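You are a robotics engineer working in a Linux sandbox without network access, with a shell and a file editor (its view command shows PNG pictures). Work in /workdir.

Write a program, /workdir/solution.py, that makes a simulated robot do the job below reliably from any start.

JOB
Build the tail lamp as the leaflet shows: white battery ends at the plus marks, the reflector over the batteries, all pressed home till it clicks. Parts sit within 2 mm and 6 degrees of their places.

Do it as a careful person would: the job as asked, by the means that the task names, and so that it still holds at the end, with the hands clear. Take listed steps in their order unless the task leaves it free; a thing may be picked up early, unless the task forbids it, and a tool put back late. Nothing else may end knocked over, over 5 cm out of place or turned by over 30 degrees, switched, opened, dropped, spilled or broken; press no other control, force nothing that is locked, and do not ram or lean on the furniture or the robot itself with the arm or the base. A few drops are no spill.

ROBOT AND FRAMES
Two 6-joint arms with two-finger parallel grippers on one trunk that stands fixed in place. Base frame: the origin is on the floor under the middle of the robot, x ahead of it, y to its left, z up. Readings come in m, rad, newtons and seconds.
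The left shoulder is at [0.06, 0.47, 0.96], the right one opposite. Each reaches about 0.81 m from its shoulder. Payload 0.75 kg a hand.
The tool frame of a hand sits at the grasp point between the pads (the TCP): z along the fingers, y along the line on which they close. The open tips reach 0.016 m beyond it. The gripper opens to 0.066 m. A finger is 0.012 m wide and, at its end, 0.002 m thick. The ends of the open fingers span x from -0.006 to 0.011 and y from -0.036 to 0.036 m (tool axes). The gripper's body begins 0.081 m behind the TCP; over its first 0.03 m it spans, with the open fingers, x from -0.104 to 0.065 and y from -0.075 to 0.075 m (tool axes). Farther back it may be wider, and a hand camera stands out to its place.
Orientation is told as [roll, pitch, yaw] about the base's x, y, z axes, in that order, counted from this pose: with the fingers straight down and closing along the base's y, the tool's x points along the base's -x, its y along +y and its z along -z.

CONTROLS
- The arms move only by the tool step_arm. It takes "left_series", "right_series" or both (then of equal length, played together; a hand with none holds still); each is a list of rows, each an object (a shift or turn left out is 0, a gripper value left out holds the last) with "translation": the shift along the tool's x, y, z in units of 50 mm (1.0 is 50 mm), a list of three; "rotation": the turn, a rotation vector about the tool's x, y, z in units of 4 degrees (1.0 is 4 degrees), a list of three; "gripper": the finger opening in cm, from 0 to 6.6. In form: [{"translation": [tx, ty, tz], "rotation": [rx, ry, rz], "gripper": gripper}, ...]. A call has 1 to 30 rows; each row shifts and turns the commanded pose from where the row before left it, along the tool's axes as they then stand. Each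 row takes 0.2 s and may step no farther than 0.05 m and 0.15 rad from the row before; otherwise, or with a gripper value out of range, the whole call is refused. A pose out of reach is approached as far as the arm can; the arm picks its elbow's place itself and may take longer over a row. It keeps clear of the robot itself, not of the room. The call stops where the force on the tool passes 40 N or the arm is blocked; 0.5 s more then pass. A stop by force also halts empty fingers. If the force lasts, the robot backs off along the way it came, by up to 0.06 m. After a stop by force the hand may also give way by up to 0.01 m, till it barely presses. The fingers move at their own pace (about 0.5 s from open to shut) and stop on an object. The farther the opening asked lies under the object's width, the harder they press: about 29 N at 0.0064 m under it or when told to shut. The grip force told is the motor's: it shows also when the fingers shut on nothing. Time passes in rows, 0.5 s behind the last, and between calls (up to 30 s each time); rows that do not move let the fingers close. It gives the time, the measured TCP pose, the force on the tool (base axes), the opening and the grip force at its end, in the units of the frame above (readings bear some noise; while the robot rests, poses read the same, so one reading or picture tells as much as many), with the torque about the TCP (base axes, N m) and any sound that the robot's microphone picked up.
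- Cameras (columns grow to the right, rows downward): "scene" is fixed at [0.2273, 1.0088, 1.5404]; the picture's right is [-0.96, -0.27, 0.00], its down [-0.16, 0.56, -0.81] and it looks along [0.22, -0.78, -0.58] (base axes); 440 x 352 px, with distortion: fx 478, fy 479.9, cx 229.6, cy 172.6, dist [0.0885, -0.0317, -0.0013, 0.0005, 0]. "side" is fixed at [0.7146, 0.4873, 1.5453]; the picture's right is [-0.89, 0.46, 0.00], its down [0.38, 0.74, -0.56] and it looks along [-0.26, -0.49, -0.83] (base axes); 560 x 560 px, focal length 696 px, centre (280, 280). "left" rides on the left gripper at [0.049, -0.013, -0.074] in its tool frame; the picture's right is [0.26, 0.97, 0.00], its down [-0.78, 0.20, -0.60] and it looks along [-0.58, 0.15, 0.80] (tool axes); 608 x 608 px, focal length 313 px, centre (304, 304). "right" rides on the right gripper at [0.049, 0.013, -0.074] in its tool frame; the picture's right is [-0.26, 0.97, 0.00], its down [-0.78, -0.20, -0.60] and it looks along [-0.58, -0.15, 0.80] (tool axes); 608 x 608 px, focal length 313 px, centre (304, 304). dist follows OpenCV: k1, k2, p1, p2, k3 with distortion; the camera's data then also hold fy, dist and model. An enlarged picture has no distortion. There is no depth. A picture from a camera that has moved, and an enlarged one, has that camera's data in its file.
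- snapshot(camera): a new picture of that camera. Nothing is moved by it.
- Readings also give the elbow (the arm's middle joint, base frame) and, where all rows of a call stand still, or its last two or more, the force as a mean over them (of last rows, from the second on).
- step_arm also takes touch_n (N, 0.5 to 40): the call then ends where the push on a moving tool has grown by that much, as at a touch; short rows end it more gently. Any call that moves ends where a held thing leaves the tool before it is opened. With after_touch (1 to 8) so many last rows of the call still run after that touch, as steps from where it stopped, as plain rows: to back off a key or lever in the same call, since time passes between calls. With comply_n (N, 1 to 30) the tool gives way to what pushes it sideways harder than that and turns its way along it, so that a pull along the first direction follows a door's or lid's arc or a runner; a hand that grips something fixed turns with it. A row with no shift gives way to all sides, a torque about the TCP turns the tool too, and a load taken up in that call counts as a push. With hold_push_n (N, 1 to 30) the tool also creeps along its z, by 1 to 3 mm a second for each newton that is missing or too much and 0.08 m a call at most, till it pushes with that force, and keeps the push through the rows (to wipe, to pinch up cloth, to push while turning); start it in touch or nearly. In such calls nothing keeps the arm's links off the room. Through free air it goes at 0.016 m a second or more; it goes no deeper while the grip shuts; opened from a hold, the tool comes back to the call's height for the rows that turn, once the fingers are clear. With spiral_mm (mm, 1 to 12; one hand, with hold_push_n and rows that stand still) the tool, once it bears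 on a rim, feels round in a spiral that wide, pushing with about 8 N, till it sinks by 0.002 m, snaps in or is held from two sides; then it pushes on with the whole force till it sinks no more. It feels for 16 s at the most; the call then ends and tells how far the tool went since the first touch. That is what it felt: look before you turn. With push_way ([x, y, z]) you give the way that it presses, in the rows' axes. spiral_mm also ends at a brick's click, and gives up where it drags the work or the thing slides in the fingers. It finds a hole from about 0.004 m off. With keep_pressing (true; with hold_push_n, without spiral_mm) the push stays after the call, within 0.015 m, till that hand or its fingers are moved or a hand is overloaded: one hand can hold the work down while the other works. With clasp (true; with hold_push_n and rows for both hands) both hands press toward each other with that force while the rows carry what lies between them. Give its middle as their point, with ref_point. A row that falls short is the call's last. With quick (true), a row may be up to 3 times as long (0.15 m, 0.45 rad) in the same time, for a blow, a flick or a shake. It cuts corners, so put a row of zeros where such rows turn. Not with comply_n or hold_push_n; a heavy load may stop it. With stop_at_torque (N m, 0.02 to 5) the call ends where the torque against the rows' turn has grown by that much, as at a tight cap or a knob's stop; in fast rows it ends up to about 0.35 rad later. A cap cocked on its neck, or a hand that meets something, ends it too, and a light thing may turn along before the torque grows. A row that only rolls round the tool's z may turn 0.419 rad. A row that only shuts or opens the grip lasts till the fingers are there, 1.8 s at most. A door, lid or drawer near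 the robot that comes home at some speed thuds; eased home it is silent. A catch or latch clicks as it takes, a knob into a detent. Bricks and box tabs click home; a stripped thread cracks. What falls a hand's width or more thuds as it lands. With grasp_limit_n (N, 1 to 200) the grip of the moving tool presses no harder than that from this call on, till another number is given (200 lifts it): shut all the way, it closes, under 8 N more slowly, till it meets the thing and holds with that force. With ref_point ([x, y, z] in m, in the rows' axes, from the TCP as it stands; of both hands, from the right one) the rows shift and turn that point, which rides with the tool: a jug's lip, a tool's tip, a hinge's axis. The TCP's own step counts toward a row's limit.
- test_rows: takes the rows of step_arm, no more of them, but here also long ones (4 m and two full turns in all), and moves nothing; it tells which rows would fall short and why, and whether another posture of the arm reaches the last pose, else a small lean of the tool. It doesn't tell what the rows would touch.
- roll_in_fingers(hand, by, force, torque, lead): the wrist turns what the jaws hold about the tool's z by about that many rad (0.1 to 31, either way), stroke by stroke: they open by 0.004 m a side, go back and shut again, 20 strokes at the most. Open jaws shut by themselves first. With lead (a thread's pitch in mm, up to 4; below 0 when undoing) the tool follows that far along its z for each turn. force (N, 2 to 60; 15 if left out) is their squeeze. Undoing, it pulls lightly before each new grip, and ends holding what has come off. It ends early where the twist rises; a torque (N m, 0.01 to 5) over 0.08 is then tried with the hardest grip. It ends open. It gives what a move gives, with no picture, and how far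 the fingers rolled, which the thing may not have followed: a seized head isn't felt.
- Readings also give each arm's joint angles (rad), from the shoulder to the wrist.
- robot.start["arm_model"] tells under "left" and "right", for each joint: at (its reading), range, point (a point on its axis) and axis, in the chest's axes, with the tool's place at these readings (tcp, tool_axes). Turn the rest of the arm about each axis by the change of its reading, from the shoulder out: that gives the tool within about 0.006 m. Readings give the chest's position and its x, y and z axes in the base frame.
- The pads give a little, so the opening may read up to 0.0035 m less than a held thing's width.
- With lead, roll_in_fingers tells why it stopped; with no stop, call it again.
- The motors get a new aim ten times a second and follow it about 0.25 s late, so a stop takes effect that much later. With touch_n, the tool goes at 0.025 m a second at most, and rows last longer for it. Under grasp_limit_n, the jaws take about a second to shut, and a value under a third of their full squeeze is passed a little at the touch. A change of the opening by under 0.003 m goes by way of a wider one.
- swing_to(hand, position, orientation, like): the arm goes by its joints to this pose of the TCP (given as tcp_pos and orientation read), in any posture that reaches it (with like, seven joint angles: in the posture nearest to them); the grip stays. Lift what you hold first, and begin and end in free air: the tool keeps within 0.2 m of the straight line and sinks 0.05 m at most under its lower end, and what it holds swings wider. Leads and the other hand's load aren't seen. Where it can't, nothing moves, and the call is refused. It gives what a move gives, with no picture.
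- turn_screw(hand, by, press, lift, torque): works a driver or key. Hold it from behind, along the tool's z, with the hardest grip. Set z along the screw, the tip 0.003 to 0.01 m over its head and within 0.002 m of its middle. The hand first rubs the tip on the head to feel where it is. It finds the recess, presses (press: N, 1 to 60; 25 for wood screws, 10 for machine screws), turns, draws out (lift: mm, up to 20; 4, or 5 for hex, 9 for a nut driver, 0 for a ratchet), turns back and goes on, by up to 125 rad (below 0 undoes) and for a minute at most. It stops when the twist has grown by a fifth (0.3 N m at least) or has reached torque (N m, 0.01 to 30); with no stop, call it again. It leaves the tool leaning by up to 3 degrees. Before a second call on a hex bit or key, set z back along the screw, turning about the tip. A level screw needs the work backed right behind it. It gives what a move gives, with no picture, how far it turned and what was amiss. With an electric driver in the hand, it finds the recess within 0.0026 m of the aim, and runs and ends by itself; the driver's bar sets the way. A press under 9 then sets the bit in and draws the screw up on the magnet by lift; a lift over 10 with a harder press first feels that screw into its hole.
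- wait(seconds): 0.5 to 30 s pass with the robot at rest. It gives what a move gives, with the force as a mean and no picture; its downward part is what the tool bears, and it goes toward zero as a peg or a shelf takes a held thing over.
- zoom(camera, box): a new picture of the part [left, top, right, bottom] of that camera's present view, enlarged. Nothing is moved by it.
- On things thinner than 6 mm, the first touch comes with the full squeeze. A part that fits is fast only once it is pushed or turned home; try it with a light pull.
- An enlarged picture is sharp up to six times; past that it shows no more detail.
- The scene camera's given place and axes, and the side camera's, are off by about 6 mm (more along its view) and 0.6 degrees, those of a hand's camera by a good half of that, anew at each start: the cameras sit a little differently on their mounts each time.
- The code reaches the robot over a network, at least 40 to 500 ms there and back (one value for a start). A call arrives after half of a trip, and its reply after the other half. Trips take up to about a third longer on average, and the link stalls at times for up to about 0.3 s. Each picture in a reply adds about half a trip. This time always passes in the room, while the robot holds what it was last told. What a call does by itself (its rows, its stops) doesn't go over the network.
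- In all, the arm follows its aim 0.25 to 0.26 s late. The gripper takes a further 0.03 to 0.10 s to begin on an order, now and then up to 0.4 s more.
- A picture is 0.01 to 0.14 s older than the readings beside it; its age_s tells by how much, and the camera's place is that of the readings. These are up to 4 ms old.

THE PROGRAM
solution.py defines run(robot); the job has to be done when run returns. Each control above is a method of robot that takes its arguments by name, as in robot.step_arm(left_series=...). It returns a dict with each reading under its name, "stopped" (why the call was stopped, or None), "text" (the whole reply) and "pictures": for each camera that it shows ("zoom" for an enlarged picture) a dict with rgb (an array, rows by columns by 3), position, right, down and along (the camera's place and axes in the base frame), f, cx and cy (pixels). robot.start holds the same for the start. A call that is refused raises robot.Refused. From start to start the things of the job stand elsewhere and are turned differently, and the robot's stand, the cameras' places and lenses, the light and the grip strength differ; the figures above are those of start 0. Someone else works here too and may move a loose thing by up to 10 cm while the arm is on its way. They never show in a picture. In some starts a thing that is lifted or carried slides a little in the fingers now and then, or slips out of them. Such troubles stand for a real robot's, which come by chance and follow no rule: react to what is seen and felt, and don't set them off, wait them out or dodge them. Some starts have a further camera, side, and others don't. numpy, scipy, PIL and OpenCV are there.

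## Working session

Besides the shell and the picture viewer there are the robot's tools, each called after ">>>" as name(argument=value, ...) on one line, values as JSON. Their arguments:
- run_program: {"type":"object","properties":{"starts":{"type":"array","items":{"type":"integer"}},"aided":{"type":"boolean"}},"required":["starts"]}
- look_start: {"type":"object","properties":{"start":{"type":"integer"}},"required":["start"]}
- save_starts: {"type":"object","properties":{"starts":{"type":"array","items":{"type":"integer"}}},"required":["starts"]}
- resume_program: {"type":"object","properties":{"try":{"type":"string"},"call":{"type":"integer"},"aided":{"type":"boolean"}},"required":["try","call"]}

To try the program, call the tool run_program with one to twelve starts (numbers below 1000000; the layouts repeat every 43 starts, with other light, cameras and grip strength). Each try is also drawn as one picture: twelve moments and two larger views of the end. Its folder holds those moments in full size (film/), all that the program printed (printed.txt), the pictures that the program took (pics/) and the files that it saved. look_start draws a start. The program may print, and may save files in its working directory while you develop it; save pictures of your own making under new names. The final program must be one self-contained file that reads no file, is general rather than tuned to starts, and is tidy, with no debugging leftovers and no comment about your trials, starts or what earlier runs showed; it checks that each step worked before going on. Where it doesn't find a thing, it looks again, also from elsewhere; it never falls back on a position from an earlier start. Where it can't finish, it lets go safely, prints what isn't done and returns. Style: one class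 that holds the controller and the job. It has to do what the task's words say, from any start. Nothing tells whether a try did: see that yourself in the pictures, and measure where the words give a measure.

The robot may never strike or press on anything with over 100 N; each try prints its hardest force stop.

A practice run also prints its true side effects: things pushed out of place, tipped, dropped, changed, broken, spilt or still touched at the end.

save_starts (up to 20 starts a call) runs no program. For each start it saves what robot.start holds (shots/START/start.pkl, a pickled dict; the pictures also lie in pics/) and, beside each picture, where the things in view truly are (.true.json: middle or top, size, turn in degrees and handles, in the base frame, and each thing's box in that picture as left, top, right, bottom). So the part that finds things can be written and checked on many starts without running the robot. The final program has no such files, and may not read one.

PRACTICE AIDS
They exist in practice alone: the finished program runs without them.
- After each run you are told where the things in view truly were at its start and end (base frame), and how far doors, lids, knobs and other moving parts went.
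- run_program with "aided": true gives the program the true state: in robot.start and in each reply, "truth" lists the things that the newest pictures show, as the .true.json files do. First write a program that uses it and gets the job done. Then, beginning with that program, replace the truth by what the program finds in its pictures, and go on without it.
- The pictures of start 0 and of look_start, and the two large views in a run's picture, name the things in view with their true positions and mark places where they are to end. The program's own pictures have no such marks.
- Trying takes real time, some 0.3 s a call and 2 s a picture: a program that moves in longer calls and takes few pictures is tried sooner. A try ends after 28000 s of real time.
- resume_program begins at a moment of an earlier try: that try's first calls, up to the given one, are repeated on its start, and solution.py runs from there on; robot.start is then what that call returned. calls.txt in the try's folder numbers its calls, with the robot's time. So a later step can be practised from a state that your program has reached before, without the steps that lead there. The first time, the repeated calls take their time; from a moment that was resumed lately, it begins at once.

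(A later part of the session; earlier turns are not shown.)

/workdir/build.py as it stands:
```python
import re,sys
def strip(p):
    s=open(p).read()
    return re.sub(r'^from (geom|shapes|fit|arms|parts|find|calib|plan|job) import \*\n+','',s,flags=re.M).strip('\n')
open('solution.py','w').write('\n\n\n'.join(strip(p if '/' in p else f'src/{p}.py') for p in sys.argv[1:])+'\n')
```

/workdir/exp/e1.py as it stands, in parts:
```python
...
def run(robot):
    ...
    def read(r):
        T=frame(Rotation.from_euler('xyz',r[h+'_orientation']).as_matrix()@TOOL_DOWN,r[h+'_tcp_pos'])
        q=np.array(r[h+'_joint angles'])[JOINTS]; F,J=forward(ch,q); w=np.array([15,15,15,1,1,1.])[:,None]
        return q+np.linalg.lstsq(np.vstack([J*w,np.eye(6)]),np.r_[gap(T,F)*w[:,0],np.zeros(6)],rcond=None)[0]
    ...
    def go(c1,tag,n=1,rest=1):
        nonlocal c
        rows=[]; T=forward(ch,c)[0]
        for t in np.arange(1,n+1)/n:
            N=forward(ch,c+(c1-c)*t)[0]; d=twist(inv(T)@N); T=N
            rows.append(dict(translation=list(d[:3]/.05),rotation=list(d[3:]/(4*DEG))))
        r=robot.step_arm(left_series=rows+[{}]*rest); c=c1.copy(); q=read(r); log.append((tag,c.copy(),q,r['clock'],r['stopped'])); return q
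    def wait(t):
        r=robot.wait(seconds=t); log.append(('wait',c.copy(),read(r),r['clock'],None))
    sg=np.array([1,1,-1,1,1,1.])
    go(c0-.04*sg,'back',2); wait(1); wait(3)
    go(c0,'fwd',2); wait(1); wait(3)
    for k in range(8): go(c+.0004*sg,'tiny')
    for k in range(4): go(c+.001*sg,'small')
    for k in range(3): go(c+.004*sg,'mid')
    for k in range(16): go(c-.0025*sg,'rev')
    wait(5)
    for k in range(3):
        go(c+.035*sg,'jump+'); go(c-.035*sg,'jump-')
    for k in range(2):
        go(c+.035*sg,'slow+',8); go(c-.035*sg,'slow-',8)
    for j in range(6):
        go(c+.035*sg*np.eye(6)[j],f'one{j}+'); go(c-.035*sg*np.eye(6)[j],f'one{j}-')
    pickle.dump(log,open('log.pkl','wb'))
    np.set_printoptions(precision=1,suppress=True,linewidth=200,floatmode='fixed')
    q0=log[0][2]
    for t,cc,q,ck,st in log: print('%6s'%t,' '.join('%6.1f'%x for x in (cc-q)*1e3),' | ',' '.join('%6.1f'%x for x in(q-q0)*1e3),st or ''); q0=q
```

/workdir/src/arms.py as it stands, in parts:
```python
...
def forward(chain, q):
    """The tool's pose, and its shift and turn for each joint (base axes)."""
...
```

>>> run_program(starts=[11])

```text
start 11: the program ran to its end; ended at 78 s after 62 calls; force stops 0; side effects: none; picture: runs/008_start11/film.png
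truly, at the start (base frame, m): lamp base middle [0.436, -0.003, 0.749], turned -92.0 degrees; mirror block middle [0.352, -0.01, 0.745], turned -104.0 degrees; white seal middle [0.446, 0.203, 0.759], turned -66.0 degrees; green battery middle [0.34, -0.161, 0.757], turned -91.0 degrees; green battery middle [0.385, -0.161, 0.757], turned 89.0 degrees; circuit board middle [0.355, 0.2, 0.763], turned -66.0 degrees; red lens middle [0.486, -0.196, 0.753], turned 122.0 degrees; red reflector middle [0.381, 0.141, 0.761], turned -66.0 degrees; ribbed board middle [0.363, -0.161, 0.748], turned -91.0 degrees; ribbed board middle [0.413, 0.188, 0.749], turned -66.0 degrees; leaflet middle [0.663, 0.038, 0.873], turned -92.0 degrees; dome nut middle [0.476, 0.333, 0.756], turned -90.0 degrees
truly, at the end (base frame, m): lamp base middle [0.436, -0.003, 0.749], turned -92.0 degrees; mirror block middle [0.352, -0.01, 0.745], turned -104.0 degrees; white seal middle [0.446, 0.203, 0.759], turned -66.0 degrees; green battery middle [0.34, -0.161, 0.757], turned -91.0 degrees; green battery middle [0.385, -0.161, 0.757], turned 89.0 degrees; circuit board middle [0.355, 0.2, 0.763], turned -66.0 degrees; red lens middle [0.486, -0.196, 0.753], turned 122.0 degrees; red reflector middle [0.381, 0.141, 0.761], turned -66.0 degrees; ribbed board middle [0.413, 0.188, 0.749], turned -66.0 degrees; ribbed board middle [0.363, -0.161, 0.748], turned -91.0 degrees; leaflet middle [0.663, 0.038, 0.873], turned -92.0 degrees; dome nut middle [0.476, 0.333, 0.756], turned -90.0 degrees; amber reflector middle [0.58, 0.333, 0.78], turned 0.0 degrees; pedal end plate middle [0.526, 0.365, 0.759], turned -90.0 degrees; peg board middle [0.558, 0.365, 0.752], turned -90.0 degrees;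 rubber tread middle [0.634, 0.333, 0.781], turned 180.0 degrees
.1 
   rev   -4.2  -39.6    3.7   -6.1   -4.6   -2.3  |    -1.0   -1.6    0.5    0.3   -0.5   -1.6 
   rev   -4.9  -39.5    4.4   -5.5   -4.8   -3.4  |    -1.8   -2.6    1.8   -3.1   -2.3   -1.4 
   rev   -4.2  -41.2    6.9   -7.7   -7.2   -2.8  |    -3.2   -0.8   -0.0   -0.3   -0.1   -3.1 
  wait   -3.3  -39.3    6.1   -7.6   -7.3   -2.4  |    -0.9   -1.9    0.8   -0.1    0.1   -0.4 
 jump+   -1.8   -5.5  -25.5    1.2    6.3    2.4  |    33.5    1.3   -3.4   26.2   21.4   30.2 
 jump-    1.7  -32.8   -9.0   -1.2    0.7   -0.5  |   -38.5   -7.8   18.5  -32.6  -29.4  -32.1 
 jump+   -1.3  -15.1   -4.6    6.0   -9.0    1.5  |    38.0   17.3  -39.4   27.8   44.7   33.1 
 jump-    2.7  -43.3   15.3   -7.3  -12.6    1.6  |   -39.0   -6.8   15.1  -21.7  -31.4  -35.1 
 jump+    0.3  -14.5   -9.1    1.5   -1.7    4.4  |    37.4    6.2  -10.6   26.1   24.1   32.2 
 jump-   -1.4  -38.9    7.7   -3.3   -7.9   -7.1  |   -33.3  -10.7   18.2  -30.2  -28.8  -23.5 
 slow+    5.2   -8.4  -15.6    4.7   -0.8    8.4  |    28.4    4.6  -11.7   27.0   27.9   19.5 
 slow-   -5.1  -37.0    1.9   -1.2   -4.2   -9.8  |   -24.7   -6.4   17.5  -29.2  -31.5  -16.8 
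 slow+    3.3  -14.1   -8.9    5.7   -3.9    7.3  |    26.6   12.0  -24.2   28.1   34.7   17.9 
 slow-   -1.8  -36.3   -3.7   -4.5    0.1   -6.2  |   -30.0  -12.8   29.8  -24.7  -39.1  -21.5 
 one0+   -1.1  -34.3   -6.6    0.1    3.8   -3.6  |    34.3   -2.0    3.0   -4.7   -3.6   -2.6 
 one0-   -3.7  -29.7  -12.9   -1.6   -0.7   -2.6  |   -32.4   -4.6    6.3    1.7    4.4   -1.0 
 one1+   -3.4   -2.2  -14.4   -0.9    8.1   -2.6  |    -0.3    7.5    1.5   -0.7   -8.8    0.0 
 one1-   -3.5  -33.1  -15.4    2.5    6.6   -2.3  |     0.2   -4.1    1.0   -3.4    1.5   -0.4 
 one2+   -3.2  -32.6  -17.8   -3.2   -0.3    1.0  |    -0.4   -0.6  -32.6    5.8    6.9   -3.3 
 one2-   -0.7  -31.7    3.6   -2.3   -2.8    4.0  |    -2.4   -0.9   13.6   -1.0    2.5   -3.0 
 one3+   -0.8  -32.3   -0.1    4.9   -0.1    4.3  |     0.1    0.6    3.7   27.8   -2.7   -0.2 
 one3-   -0.4  -32.3   -0.0   -6.1   -9.8    3.3  |    -0.4   -0.0   -0.1  -24.0    9.7    0.9 
 one4+   -0.8  -31.7   -0.4    2.2   -2.6    2.7  |     0.4   -0.6    0.4   -8.3   27.8    0.7 
 one4-   -0.1  -31.3   -0.8   -2.8   -7.4    2.9  |    -0.6   -0.5    0.4    5.0  -30.2   -0.2 
 one5+   -0.2  -31.0   -1.0    2.1   -7.8    4.1  |     0.0   -0.3    0.2   -4.9    0.5   33.8 
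 one5-   -0.3  -31.1   -0.4    1.2   -8.9  -10.8  |     0.1    0.1   -0.6    0.9    1.1  -20.1
```

```bash
cd /workdir; head -42 runs/008_start11/printed.txt
```

```text
  back   -1.6  -45.5   11.7   -2.4   -3.9   -2.7  |     0.0    0.0    0.0    0.0    0.0    0.0 
  wait   -1.5  -44.6   10.4   -2.4   -3.1   -2.7  |    -0.1   -0.9    1.3   -0.0   -0.8   -0.0 
  wait   -1.1  -43.6    9.6   -2.3   -3.9   -2.5  |    -0.4   -1.0    0.8   -0.1    0.8   -0.2 
   fwd    3.0   -9.4  -17.6    3.8    1.9    4.1  |    35.9    5.8  -12.8   33.9   34.2   33.4 
  wait    2.9   -9.6  -17.0    3.8    2.1    4.1  |     0.1    0.1   -0.6    0.0   -0.2    0.0 
  wait    2.7  -10.4  -15.1    3.2    2.5    4.1  |     0.3    0.9   -1.9    0.6   -0.4    0.0 
  tiny    3.0  -10.5  -14.5    3.6    2.3    4.4  |     0.1    0.5   -0.9    0.0    0.6    0.0 
  tiny    3.1  -10.2  -14.7    4.4    2.8    3.6  |     0.3    0.1   -0.2   -0.4   -0.1    1.2 
  tiny    3.5   -9.8  -15.1    4.8    3.2    4.0  |     0.0    0.0    0.0    0.0    0.0    0.0 
  tiny    3.7   -9.6  -15.5    5.1    3.8    4.3  |     0.2    0.2   -0.1    0.1   -0.2    0.1 
  tiny    4.1   -9.1  -16.1    5.5    6.3    3.2  |     0.0   -0.2    0.2   -0.1   -2.1    1.5 
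  tiny    4.5   -8.9  -16.5    5.9    6.8    3.6  |    -0.0    0.2    0.0    0.0   -0.1    0.0 
  tiny    4.6   -8.7  -16.9    6.3    7.4    3.9  |     0.2    0.2   -0.1    0.1   -0.2    0.1 
  tiny    5.1  -10.9  -16.0   -1.2    0.7    4.0  |    -0.0    2.6   -1.2    7.8    7.1    0.3 
 small    6.1  -10.3  -15.9   -0.2    1.0    5.0  |    -0.0    0.4   -1.1   -0.0    0.6   -0.0 
 small    6.9   -9.5  -16.5    0.8    2.3    5.9  |     0.2    0.2   -0.4    0.1   -0.2    0.1 
 small    5.6   -8.9  -16.8    1.8    3.6    7.2  |     2.4    0.3   -0.6   -0.0   -0.3   -0.3 
 small    3.9   -7.8  -17.3    2.9    4.1    5.9  |     2.6   -0.1   -0.5   -0.1    0.5    2.3 
   mid    2.6  -11.4  -14.5    7.0    1.4    5.8  |     5.3    7.7   -6.8   -0.1    6.6    4.1 
   mid    4.7  -10.4  -17.5    1.6    0.5    3.8  |     1.9    3.0   -1.1    9.4    5.0    6.0 
   mid    2.1   -8.2  -19.4    6.1    2.8    0.9  |     6.6    1.8   -2.0   -0.5    1.7    6.9 
   rev   -0.4  -10.9  -16.2    3.6   -0.7   -1.6  |    -0.0    0.2   -0.7    0.0    1.0    0.0 
   rev   -2.2  -14.1   -8.6    1.4   -7.0   -3.8  |    -0.7    0.7   -5.1   -0.2    3.9   -0.3 
   rev   -3.0  -16.6   -6.2   -1.2   -9.6   -4.5  |    -1.7   -0.0    0.1    0.1    0.1   -1.8 
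   rev   -4.1  -19.7   -2.7    1.1    1.5   -5.6  |    -1.4    0.7   -1.0   -4.9  -13.6   -1.4 
   rev   -3.0  -21.6   -1.7   -0.3   -0.6   -6.4  |    -3.6   -0.6    1.5   -1.1   -0.4   -1.7 
   rev   -4.1  -24.3    0.8   -2.8   -3.0   -7.7  |    -1.4    0.2    0.0    0.0   -0.1   -1.2 
   rev   -5.2  -26.3    2.6    0.5   -4.4   -8.3  |    -1.5   -0.6    0.7   -5.8   -1.1   -1.9 
   rev   -4.7  -28.8    4.1   -1.8   -6.0   -6.4  |    -3.0   -0.0    1.0   -0.2   -0.9   -4.5 
   rev   -5.3  -31.3   -0.3    2.1    1.3   -8.4  |    -1.9    0.0    6.9   -6.4   -9.9   -0.5 
   rev   -3.5  -33.9    1.8   -0.1   -0.6   -8.3  |    -4.2    0.1    0.4   -0.3   -0.6   -2.6 
   rev   -4.2  -35.1    3.6   -2.6   -5.6   -9.4  |    -1.8   -1.3    0.7   -0.0    2.5   -1.4 
   rev   -2.8  -37.7    5.8   -5.2   -9.2   -7.9  |    -3.9    0.1    0.2    0.1    1.1   -4.0 
   rev   -2.7  -38.7    1.6   -3.3   -2.6   -1.4  |    -2.6   -1.5    6.7   -4.4   -9.0   -9.1 
   rev   -4.2  -39.6    3.7   -6.1   -4.6   -2.3  |    -1.0   -1.6    0.5    0.3   -0.5   -1.6 
   rev   -4.9  -39.5    4.4   -5.5   -4.8   -3.4  |    -1.8   -2.6    1.8   -3.1   -2.3   -1.4 
   rev   -4.2  -41.2    6.9   -7.7   -7.2   -2.8  |    -3.2   -0.8   -0.0   -0.3   -0.1   -3.1 
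  wait   -3.3  -39.3    6.1   -7.6   -7.3   -2.4  |    -0.9   -1.9    0.8   -0.1    0.1   -0.4 
 jump+   -1.8   -5.5  -25.5    1.2    6.3    2.4  |    33.5    1.3   -3.4   26.2   21.4   30.2 
 jump-    1.7  -32.8   -9.0   -1.2    0.7   -0.5  |   -38.5   -7.8   18.5  -32.6  -29.4  -32.1 
 jump+   -1.3  -15.1   -4.6    6.0   -9.0    1.5  |    38.0   17.3  -39.4   27.8   44.7   33.1 
 jump-    2.7  -43.3   15.3   -7.3  -12.6    1.6  |   -39.0   -6.8   15.1  -21.7  -31.4  -35.1 
```

```bash
cd /workdir; python3 - <<'E'
s=open('exp/e1.py').read()
a=s.index("    sg=np.array"); b=s.index("    pickle.dump")
s=s[:a]+'''    E=np.eye(6)
    go(c0-.04*E[4],'back',2); go(c0,'fwd',4)
    for j,st,n in((4,.002,10),(4,-.002,14),(3,.002,10),(3,-.002,12),(0,.001,12),(1,.003,16),(2,.003,12)):
        for k in range(n): go(c+st*E[j],f'j{j}',1,4)
'''+s[b:]
s=s.replace("r['clock'],r['stopped'])); return q","forward(ch,q)[1].T@np.r_[r.get(h+'_mean force',r[h+'_force']),r[h+'_wrist_torque']],r['stopped'])); return q")
s=s.replace("for x in(q-q0)*1e3),st","for x in(q-q0)*1e3),' | ',' '.join('%5.2f'%x for x in ck),st")
open('exp/e2.py','w').write(s)
E
python3 build.py geom arms exp/e2.py
```

```text
(no output)
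```

>>> run_program(starts=[11], aided=true)

```text
start 11: the program ran to its end; ended at 141 s after 90 calls; force stops 0; side effects: none; picture: runs/009_start11/film.png
truly, at the start (base frame, m): lamp base middle [0.436, -0.003, 0.749], turned -92.0 degrees; mirror block middle [0.352, -0.01, 0.745], turned -104.0 degrees; white seal middle [0.446, 0.203, 0.759], turned -66.0 degrees; green battery middle [0.34, -0.161, 0.757], turned -91.0 degrees; green battery middle [0.385, -0.161, 0.757], turned 89.0 degrees; circuit board middle [0.355, 0.2, 0.763], turned -66.0 degrees; red lens middle [0.486, -0.196, 0.753], turned 122.0 degrees; red reflector middle [0.381, 0.141, 0.761], turned -66.0 degrees; ribbed board middle [0.363, -0.161, 0.748], turned -91.0 degrees; ribbed board middle [0.413, 0.188, 0.749], turned -66.0 degrees; leaflet middle [0.663, 0.038, 0.873], turned -92.0 degrees; dome nut middle [0.476, 0.333, 0.756], turned -90.0 degrees
truly, at the end (base frame, m): lamp base middle [0.436, -0.003, 0.749], turned -92.0 degrees; mirror block middle [0.352, -0.01, 0.745], turned -104.0 degrees; white seal middle [0.446, 0.203, 0.759], turned -66.0 degrees; green battery middle [0.34, -0.161, 0.757], turned -91.0 degrees; green battery middle [0.385, -0.161, 0.757], turned 89.0 degrees; circuit board middle [0.355, 0.2, 0.763], turned -66.0 degrees; red lens middle [0.486, -0.196, 0.753], turned 122.0 degrees; red reflector middle [0.381, 0.141, 0.761], turned -66.0 degrees; ribbed board middle [0.413, 0.188, 0.749], turned -66.0 degrees; ribbed board middle [0.363, -0.161, 0.748], turned -91.0 degrees; leaflet middle [0.663, 0.038, 0.873], turned -92.0 degrees; dome nut middle [0.476, 0.333, 0.756], turned -90.0 degrees;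 pedal end plate middle [0.526, 0.365, 0.759], turned -90.0 degrees; amber reflector middle [0.58, 0.333, 0.78], turned 0.0 degrees; peg board middle [0.558, 0.365, 0.752], turned -90.0 degrees; rubber tread middle [0.634, 0.333, 0.781], turned 180.0 degrees
8.0    0.6  |  -0.20  0.30  2.13 -0.10  1.65 -0.05 
    j1    3.4  -10.7   -6.9    2.5   -1.5   -0.5  |     0.1    1.1   -0.7   -0.2   -2.6    0.1  |  -0.14 -0.28  1.11 -0.07  1.14 -0.04 
    j1    3.2   -8.7   -6.9    2.4    3.6   -0.6  |     0.2    1.0    0.1    0.1   -5.1    0.1  |  -0.09 -1.02 -0.42 -0.03  0.17 -0.05 
    j1    3.2  -11.8   -7.1    1.5   -1.7   -0.3  |    -0.0    6.1    0.2    0.9    5.3   -0.3  |  -0.13  0.34  2.01 -0.08  1.55 -0.08 
    j1    2.6   -9.1   -7.7    2.0    4.6   -0.8  |     0.6    0.4    0.5   -0.5   -6.3    0.5  |  -0.12 -1.22 -0.78 -0.11 -0.06 -0.08 
    j1    2.7   -9.5   -7.1    1.7    2.2   -0.6  |    -0.1    3.3   -0.5    0.3    2.3   -0.2  |  -0.19 -0.78  0.05 -0.10  0.37 -0.06 
    j1    2.5   -7.8   -8.2    1.9    3.4   -0.2  |     0.2    1.3    1.1   -0.2   -1.1   -0.4  |  -0.22 -0.96 -0.11 -0.08  0.37 -0.02 
    j2    2.4  -10.5   -7.8    1.7    1.1   -0.2  |     0.1    2.7    2.6    0.2    2.3   -0.1  |   0.06 -0.53  0.38 -0.00  0.52 -0.02 
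    j2    2.2  -11.0   -4.9    2.0    0.8   -0.8  |     0.2    0.5    0.1   -0.3    0.3    0.6  |  -0.07 -1.21 -0.86 -0.06 -0.14 -0.04 
    j2    2.1  -11.3   -9.7    1.9    8.3   -0.9  |     0.2    0.2    7.8    0.1   -7.5    0.1  |  -0.12 -1.39 -1.68 -0.05 -0.77 -0.01 
    j2    1.8  -11.5   -7.4    2.2    0.3   -1.0  |     0.2    0.2    0.7   -0.3    8.0    0.1  |   0.03 -0.28  0.79  0.01  0.77 -0.03 
    j2    1.6  -11.7   -5.8    2.1    3.2   -1.0  |     0.2    0.2    1.3    0.1   -2.9    0.1  |  -0.04 -1.27 -1.50 -0.06 -0.66 -0.04 
    j2    1.9  -12.3   -8.4    2.0    6.8   -0.8  |    -0.3    0.6    5.7    0.1   -3.7   -0.2  |  -0.07 -1.38 -1.82 -0.01 -0.89 -0.01 
    j2    1.7  -12.9   -5.9    1.3   -1.9   -1.1  |     0.2    0.6    0.5    0.7    8.7    0.3  |  -0.01 -0.42  0.50 -0.01  0.59 -0.04 
    j2    1.7  -12.6   -4.4    1.7    1.6   -0.8  |     0.0   -0.3    1.5   -0.4   -3.5   -0.3  |   0.03 -1.40 -1.54 -0.01 -0.62 -0.02 
    j2    1.6  -13.3   -7.8    2.0    5.4   -0.8  |     0.1    0.7    6.4   -0.3   -3.8    0.0  |  -0.08 -1.40 -1.85 -0.08 -0.90 -0.04 
    j2    1.4  -13.1   -6.6    1.7   -1.6   -1.2  |     0.2   -0.3    1.8    0.3    7.0    0.4  |  -0.05 -0.43  0.37 -0.02  0.48 -0.02 
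    j2    1.3  -13.5   -3.7    1.6   -1.3   -1.2  |     0.1    0.5    0.1    0.1   -0.3    0.1  |   0.12 -1.38 -1.65  0.03 -0.73  0.00 
    j2    1.3  -12.6  -10.2    1.6    6.5   -1.2  |    -0.1   -0.9    9.4   -0.0   -7.8   -0.0  |  -0.06 -1.40 -1.92 -0.02 -0.93 -0.03
```

```bash
cd /workdir; head -66 runs/009_start11/printed.txt
```

```text
  back   -3.7  -16.5   -5.2    0.3   -9.7   -1.2  |     0.0    0.0    0.0    0.0    0.0    0.0  |   0.51  1.15  3.46  0.17  2.51  0.05 
   fwd   -2.9  -15.8   -5.4   -1.0   -0.6    0.4  |    -0.8   -0.8    0.2    1.3   30.9   -1.6  |  -0.24 -0.35  0.36 -0.06  0.45  0.07 
    j4   -2.8  -15.9   -5.9   -1.2    2.9    0.5  |    -0.1    0.1    0.5    0.2   -1.5   -0.1  |   0.13 -1.29 -1.97  0.13 -1.06  0.08 
    j4   -2.7  -15.7   -6.9   -0.9    5.4    0.5  |    -0.1   -0.2    1.0   -0.3   -0.5   -0.0  |   0.00 -0.94 -1.68  0.08 -0.97  0.08 
    j4   -2.0  -16.3   -7.3   -1.3    5.5    0.9  |    -0.6    0.6    0.3    0.4    2.0   -0.4  |   0.05 -0.79 -0.93  0.03 -0.46  0.07 
    j4   -1.9  -16.8   -6.7   -1.5    5.6    1.0  |    -0.1    0.5   -0.6    0.2    1.8   -0.1  |   0.12 -0.55 -0.91  0.09 -0.57  0.06 
    j4   -1.9  -16.7   -7.8   -1.3    2.0    1.0  |     0.0   -0.1    1.1   -0.2    5.6    0.0  |   0.24 -0.07  0.23  0.13  0.21  0.06 
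    j4   -1.8  -16.7   -8.0   -1.3    4.0    1.0  |    -0.1    0.1    0.2   -0.0   -0.0   -0.0  |  -0.02 -0.36 -0.09  0.02  0.07  0.07 
    j4   -1.6  -16.1   -9.0   -1.9    1.6    1.3  |    -0.3   -0.6    1.0    0.7    4.4   -0.3  |   0.16 -0.02  0.18  0.10  0.12  0.07 
    j4   -1.4  -16.0   -9.1   -1.9    3.6    1.4  |    -0.2   -0.0    0.1   -0.1    0.0   -0.1  |   0.03  0.30  0.83  0.05  0.53  0.07 
    j4   -1.4  -16.3   -8.6   -1.3    5.2    1.3  |     0.0    0.3   -0.5   -0.5    0.4    0.1  |  -0.00 -0.40 -0.39  0.03 -0.12  0.12 
    j4   -1.3  -16.7   -8.0   -1.4   -2.5    1.4  |    -0.0    0.4   -0.6    0.0    9.7   -0.1  |   0.07  0.58  1.65  0.08  1.16  0.06 
    j4   -1.2  -17.2   -7.1   -1.3   -5.1    1.5  |    -0.1    0.5   -0.9   -0.0    0.6   -0.1  |   0.18  1.12  2.66  0.08  1.73  0.03 
    j4   -1.2  -17.5   -6.3   -1.3   -7.4    1.5  |    -0.0    0.3   -0.8   -0.0    0.3   -0.0  |   0.07  0.86  2.37  0.05  1.61  0.05 
    j4   -1.1  -17.2   -6.9   -1.2    2.4    1.4  |    -0.1   -0.3    0.5   -0.1  -11.8    0.1  |   0.06 -0.44 -0.53 -0.01 -0.28  0.02 
    j4   -1.1  -17.4   -6.8   -0.7   -0.0    1.3  |     0.1    0.2   -0.1   -0.5    0.4    0.1  |   0.17 -0.36 -0.31  0.04 -0.11  0.06 
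    j4   -0.9  -17.5   -7.0   -1.0   -2.0    1.5  |    -0.2    0.1    0.2    0.3   -0.0   -0.2  |   0.08 -0.23 -0.20  0.01 -0.07  0.07 
    j4   -0.5  -17.6   -6.9   -1.6   -5.0    1.8  |    -0.4    0.1   -0.1    0.6    1.0   -0.3  |   0.04  0.66  1.77 -0.03  1.16  0.05 
    j4   -0.2  -18.1   -5.6   -1.4    4.1    1.3  |    -0.3    0.5   -1.3   -0.2  -11.1    0.5  |  -0.03 -0.87 -1.21 -0.03 -0.57  0.04 
    j4   -0.1  -18.2   -5.9   -1.4    2.1    1.4  |    -0.1    0.1    0.2   -0.0   -0.0   -0.0  |  -0.05 -0.36 -0.47 -0.03 -0.20  0.05 
    j4   -0.4  -18.1   -6.0   -0.8   -0.6    1.6  |     0.3   -0.0    0.1   -0.6    0.6   -0.3  |   0.04  0.60  1.66 -0.03  1.08  0.02 
    j4   -0.1  -18.4   -5.4   -1.2   -2.8    1.8  |    -0.3    0.3   -0.6    0.4    0.2   -0.2  |   0.17  0.47  1.53  0.03  1.06  0.01 
    j4   -0.0  -18.6   -5.0   -1.2   -4.6    1.9  |    -0.0    0.2   -0.4   -0.0   -0.2   -0.0  |   0.09 -0.02  1.06 -0.00  1.00  0.04 
    j4    0.1  -18.0   -6.0   -1.2   -1.3    1.9  |    -0.1   -0.6    1.0    0.0   -5.3   -0.0  |   0.09 -0.32 -0.08  0.03  0.03  0.02 
    j4    0.3  -18.1   -6.0   -1.4   -4.9    2.1  |    -0.2    0.1   -0.0    0.2    1.6   -0.1  |   0.09  0.62  1.82  0.03  1.23  0.02 
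    j4    0.5  -18.0   -5.8   -1.4   -7.0    2.7  |    -0.2   -0.1   -0.2    0.1    0.0   -0.6  |  -0.02  0.56  1.73 -0.00  1.19  0.04 
    j3    0.6  -18.7   -4.5    0.6   -7.6    2.7  |    -0.0    0.7   -1.3   -0.0    0.7   -0.0  |   0.04  0.43  1.55  0.03  1.10  0.03 
    j3    0.2  -19.7   -3.6    2.3   -1.5    2.5  |     0.3    1.0   -0.9    0.3   -6.1    0.1  |   0.05  0.20  1.21 -0.02  0.99  0.02 
    j3   -0.0  -19.7   -4.9    4.9    3.2    1.8  |     0.3    0.0    1.3   -0.6   -4.7    0.7  |  -0.09 -1.32 -2.24 -0.15 -1.29 -0.01 
    j3   -0.1  -19.5   -5.7    6.8    2.9    1.8  |     0.1   -0.2    0.8    0.0    0.3    0.0  |  -0.05 -0.67 -1.17 -0.07 -0.75 -0.04 
    j3    0.3  -19.0   -6.2    9.0    2.6    1.9  |    -0.4   -0.4    0.5   -0.1    0.4   -0.2  |   0.02 -0.44 -0.91 -0.05 -0.58 -0.03 
    j3   -0.2  -19.1   -6.8    2.2    3.3    1.5  |     0.5    0.1    0.6    8.8   -0.8    0.4  |  -0.06 -0.77 -1.51 -0.06 -0.92  0.03 
    j3    0.0  -19.4   -6.3    3.5    1.9    1.7  |    -0.2    0.3   -0.5    0.7    1.4   -0.2  |  -0.09  0.16  0.60 -0.09  0.40 -0.03 
    j3   -0.3  -19.2   -7.0    6.1    3.4    1.5  |     0.3   -0.2    0.7   -0.7   -1.4    0.3  |   0.10 -0.95 -1.85 -0.00 -1.11  0.01 
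    j3   -0.2  -19.0   -7.8   -1.1    3.0    1.9  |    -0.1   -0.2    0.8    9.3    0.4   -0.4  |  -0.04 -0.58 -1.30 -0.05 -0.84  0.07 
    j3    0.2  -18.9   -8.1    0.0    2.8    2.2  |    -0.4   -0.1    0.2    0.9    0.1   -0.3  |   0.09 -0.42 -1.09 -0.01 -0.79  0.04 
    j3    0.1  -18.8   -7.8   -1.8   -0.1    2.6  |     0.1   -0.1   -0.2   -0.2    3.0   -0.4  |  -0.06  0.52  1.02  0.01  0.61  0.11 
    j3    0.0  -19.0   -7.1    2.3    0.3    2.2  |     0.1    0.2   -0.8   -6.1   -0.4    0.4  |  -0.09  0.19  0.60 -0.02  0.43 -0.05 
    j3    0.0  -19.0   -7.1    0.3    0.3    2.2  |     0.0    0.0    0.0    0.0    0.0    0.0  |  -0.16  0.23  0.56 -0.07  0.36 -0.03 
    j3   -0.0  -18.9   -6.8   -1.2   -1.6    2.1  |     0.0   -0.1   -0.2   -0.5    1.9    0.1  |   0.06  0.47  0.90  0.08  0.52 -0.01 
    j3    0.0  -19.1   -6.5   -3.2   -1.4    2.1  |    -0.0    0.2   -0.4   -0.0   -0.2   -0.0  |   0.05  0.27  0.47  0.05  0.34  0.01 
    j3   -0.1  -18.7   -7.3    1.8   -1.5    2.0  |     0.1   -0.4    0.8   -6.9    0.1    0.1  |  -0.03  0.35  0.69  0.01  0.38 -0.02 
    j3   -0.2  -18.8   -7.0   -0.3   -1.4    2.0  |     0.1    0.1   -0.2    0.0   -0.1    0.0  |  -0.21  0.21  0.67 -0.01  0.46  0.01 
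    j3   -0.1  -19.3   -6.2   -2.2   -2.0    2.1  |    -0.1    0.5   -0.9   -0.0    0.6   -0.1  |  -0.02  0.32  0.73  0.01  0.45 -0.04 
    j3    0.6  -18.8   -6.9    1.1    0.4    1.1  |    -0.6   -0.4    0.8   -5.4   -2.4    1.0  |  -0.26 -0.82 -1.66 -0.11 -1.04 -0.05 
    j3    0.3  -19.0   -7.0   -0.4   -0.2    0.9  |     0.2    0.2    0.1   -0.5    0.5    0.2  |  -0.19 -0.72 -1.39 -0.04 -0.83 -0.03 
    j3    0.3  -19.0   -7.4   -2.4   -0.2    0.9  |     0.0   -0.0    0.4    0.0    0.1    0.0  |  -0.08 -0.64 -1.42 -0.00 -0.89 -0.03 
    j3   -0.0  -19.0   -7.4   -3.5   -0.2    0.6  |     0.3    0.0   -0.0   -0.9    0.0    0.3  |   0.16  0.31  0.81  0.10  0.50 -0.02 
    j0    1.0  -19.2   -6.9   -3.8   -2.3    0.6  |     0.0    0.3   -0.5    0.2    2.0   -0.0  |   0.13  0.61  1.08  0.09  0.62  0.01 
    j0    2.1  -19.4   -6.6   -3.9   -1.3    0.7  |    -0.1    0.2   -0.3    0.1   -1.0   -0.1  |   0.01 -0.13 -0.16  0.04 -0.02  0.02 
    j0    3.1  -19.4   -6.6   -3.9   -1.3    0.7  |     0.0    0.0    0.0    0.0    0.0    0.0  |  -0.10  0.17  0.23 -0.05  0.09 -0.05 
    j0    4.1  -19.4   -6.6   -3.9   -1.3    0.7  |     0.0    0.0    0.0    0.0    0.0    0.0  |  -0.03  0.16  0.21 -0.03  0.08 -0.07 
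    j0    2.8  -19.5   -6.1    1.9   -3.1    1.2  |     2.3    0.1   -0.5   -5.8    1.8   -0.5  |  -0.26  0.21  0.33 -0.09  0.14 -0.01 
    j0    3.4  -19.5   -6.0    2.2   -3.0    1.0  |     0.4    0.0   -0.1   -0.2   -0.0    0.2  |   0.00  0.35  0.40  0.07  0.14 -0.00 
    j0    2.6  -19.8   -5.5    2.0   -3.9    1.1  |     1.9    0.3   -0.5    0.1    0.8   -0.1  |  -0.20 -0.30 -0.49 -0.07 -0.22 -0.06 
    j0    3.4  -19.5   -6.4    2.0   -3.1    1.0  |     0.1   -0.3    0.9    0.0   -0.7    0.1  |  -0.29 -0.39 -0.51 -0.05 -0.22 -0.05 
    j0    2.3  -19.6   -6.6    1.9   -3.1    0.9  |     2.2    0.1    0.2    0.1   -0.0    0.1  |  -0.20 -0.30 -0.40 -0.07 -0.17 -0.08 
    j0    3.1  -19.5   -6.8    1.9   -3.2    0.9  |     0.1   -0.1    0.2    0.0    0.1    0.1  |  -0.11 -0.20 -0.31 -0.10 -0.13 -0.09 
    j0    3.9  -19.4   -7.4    1.8   -2.1    0.8  |     0.2   -0.1    0.6    0.1   -1.0    0.1  |  -0.27 -0.19 -0.27 -0.09 -0.10 -0.04 
    j0    4.8  -19.3   -7.6    1.7   -2.2    0.7  |     0.1   -0.1    0.2    0.0    0.1    0.1  |  -0.29 -0.21 -0.24 -0.11 -0.06 -0.10 
    j1    4.2  -17.1   -6.4    1.7    3.8   -0.6  |     0.5    0.8   -1.2    0.0   -6.0    1.3  |  -0.19 -0.97 -1.54 -0.05 -0.83 -0.06 
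    j1    3.7  -14.0   -7.2    2.6    3.0   -0.5  |     0.5   -0.1    0.8   -0.9    0.8   -0.1  |  -0.07 -0.59 -0.48 -0.14 -0.19 -0.10 
    j1    4.4  -11.1   -9.2    2.3    5.7   -0.1  |    -0.6    0.1    2.0    0.3   -2.7   -0.4  |  -0.06 -1.31 -1.38 -0.09 -0.53 -0.09 
    j1    3.9  -13.1   -8.7    2.4   -4.9    0.2  |     0.5    5.1   -0.5   -0.1   10.6   -0.3  |  -0.23  0.82  2.68 -0.06  1.89 -0.01 
    j1    3.5  -13.5   -7.6    2.8   -2.7   -0.1  |     0.4    3.4   -1.1   -0.4   -2.2    0.3  |  -0.12  0.46  2.21 -0.10  1.75 -0.06 
    j1    3.5  -10.3   -8.6    1.9    5.4   -0.5  |    -0.0   -0.2    1.0    0.9   -8.1    0.4  |  -0.10 -0.98 -0.48 -0.08  0.07 -0.06 
```

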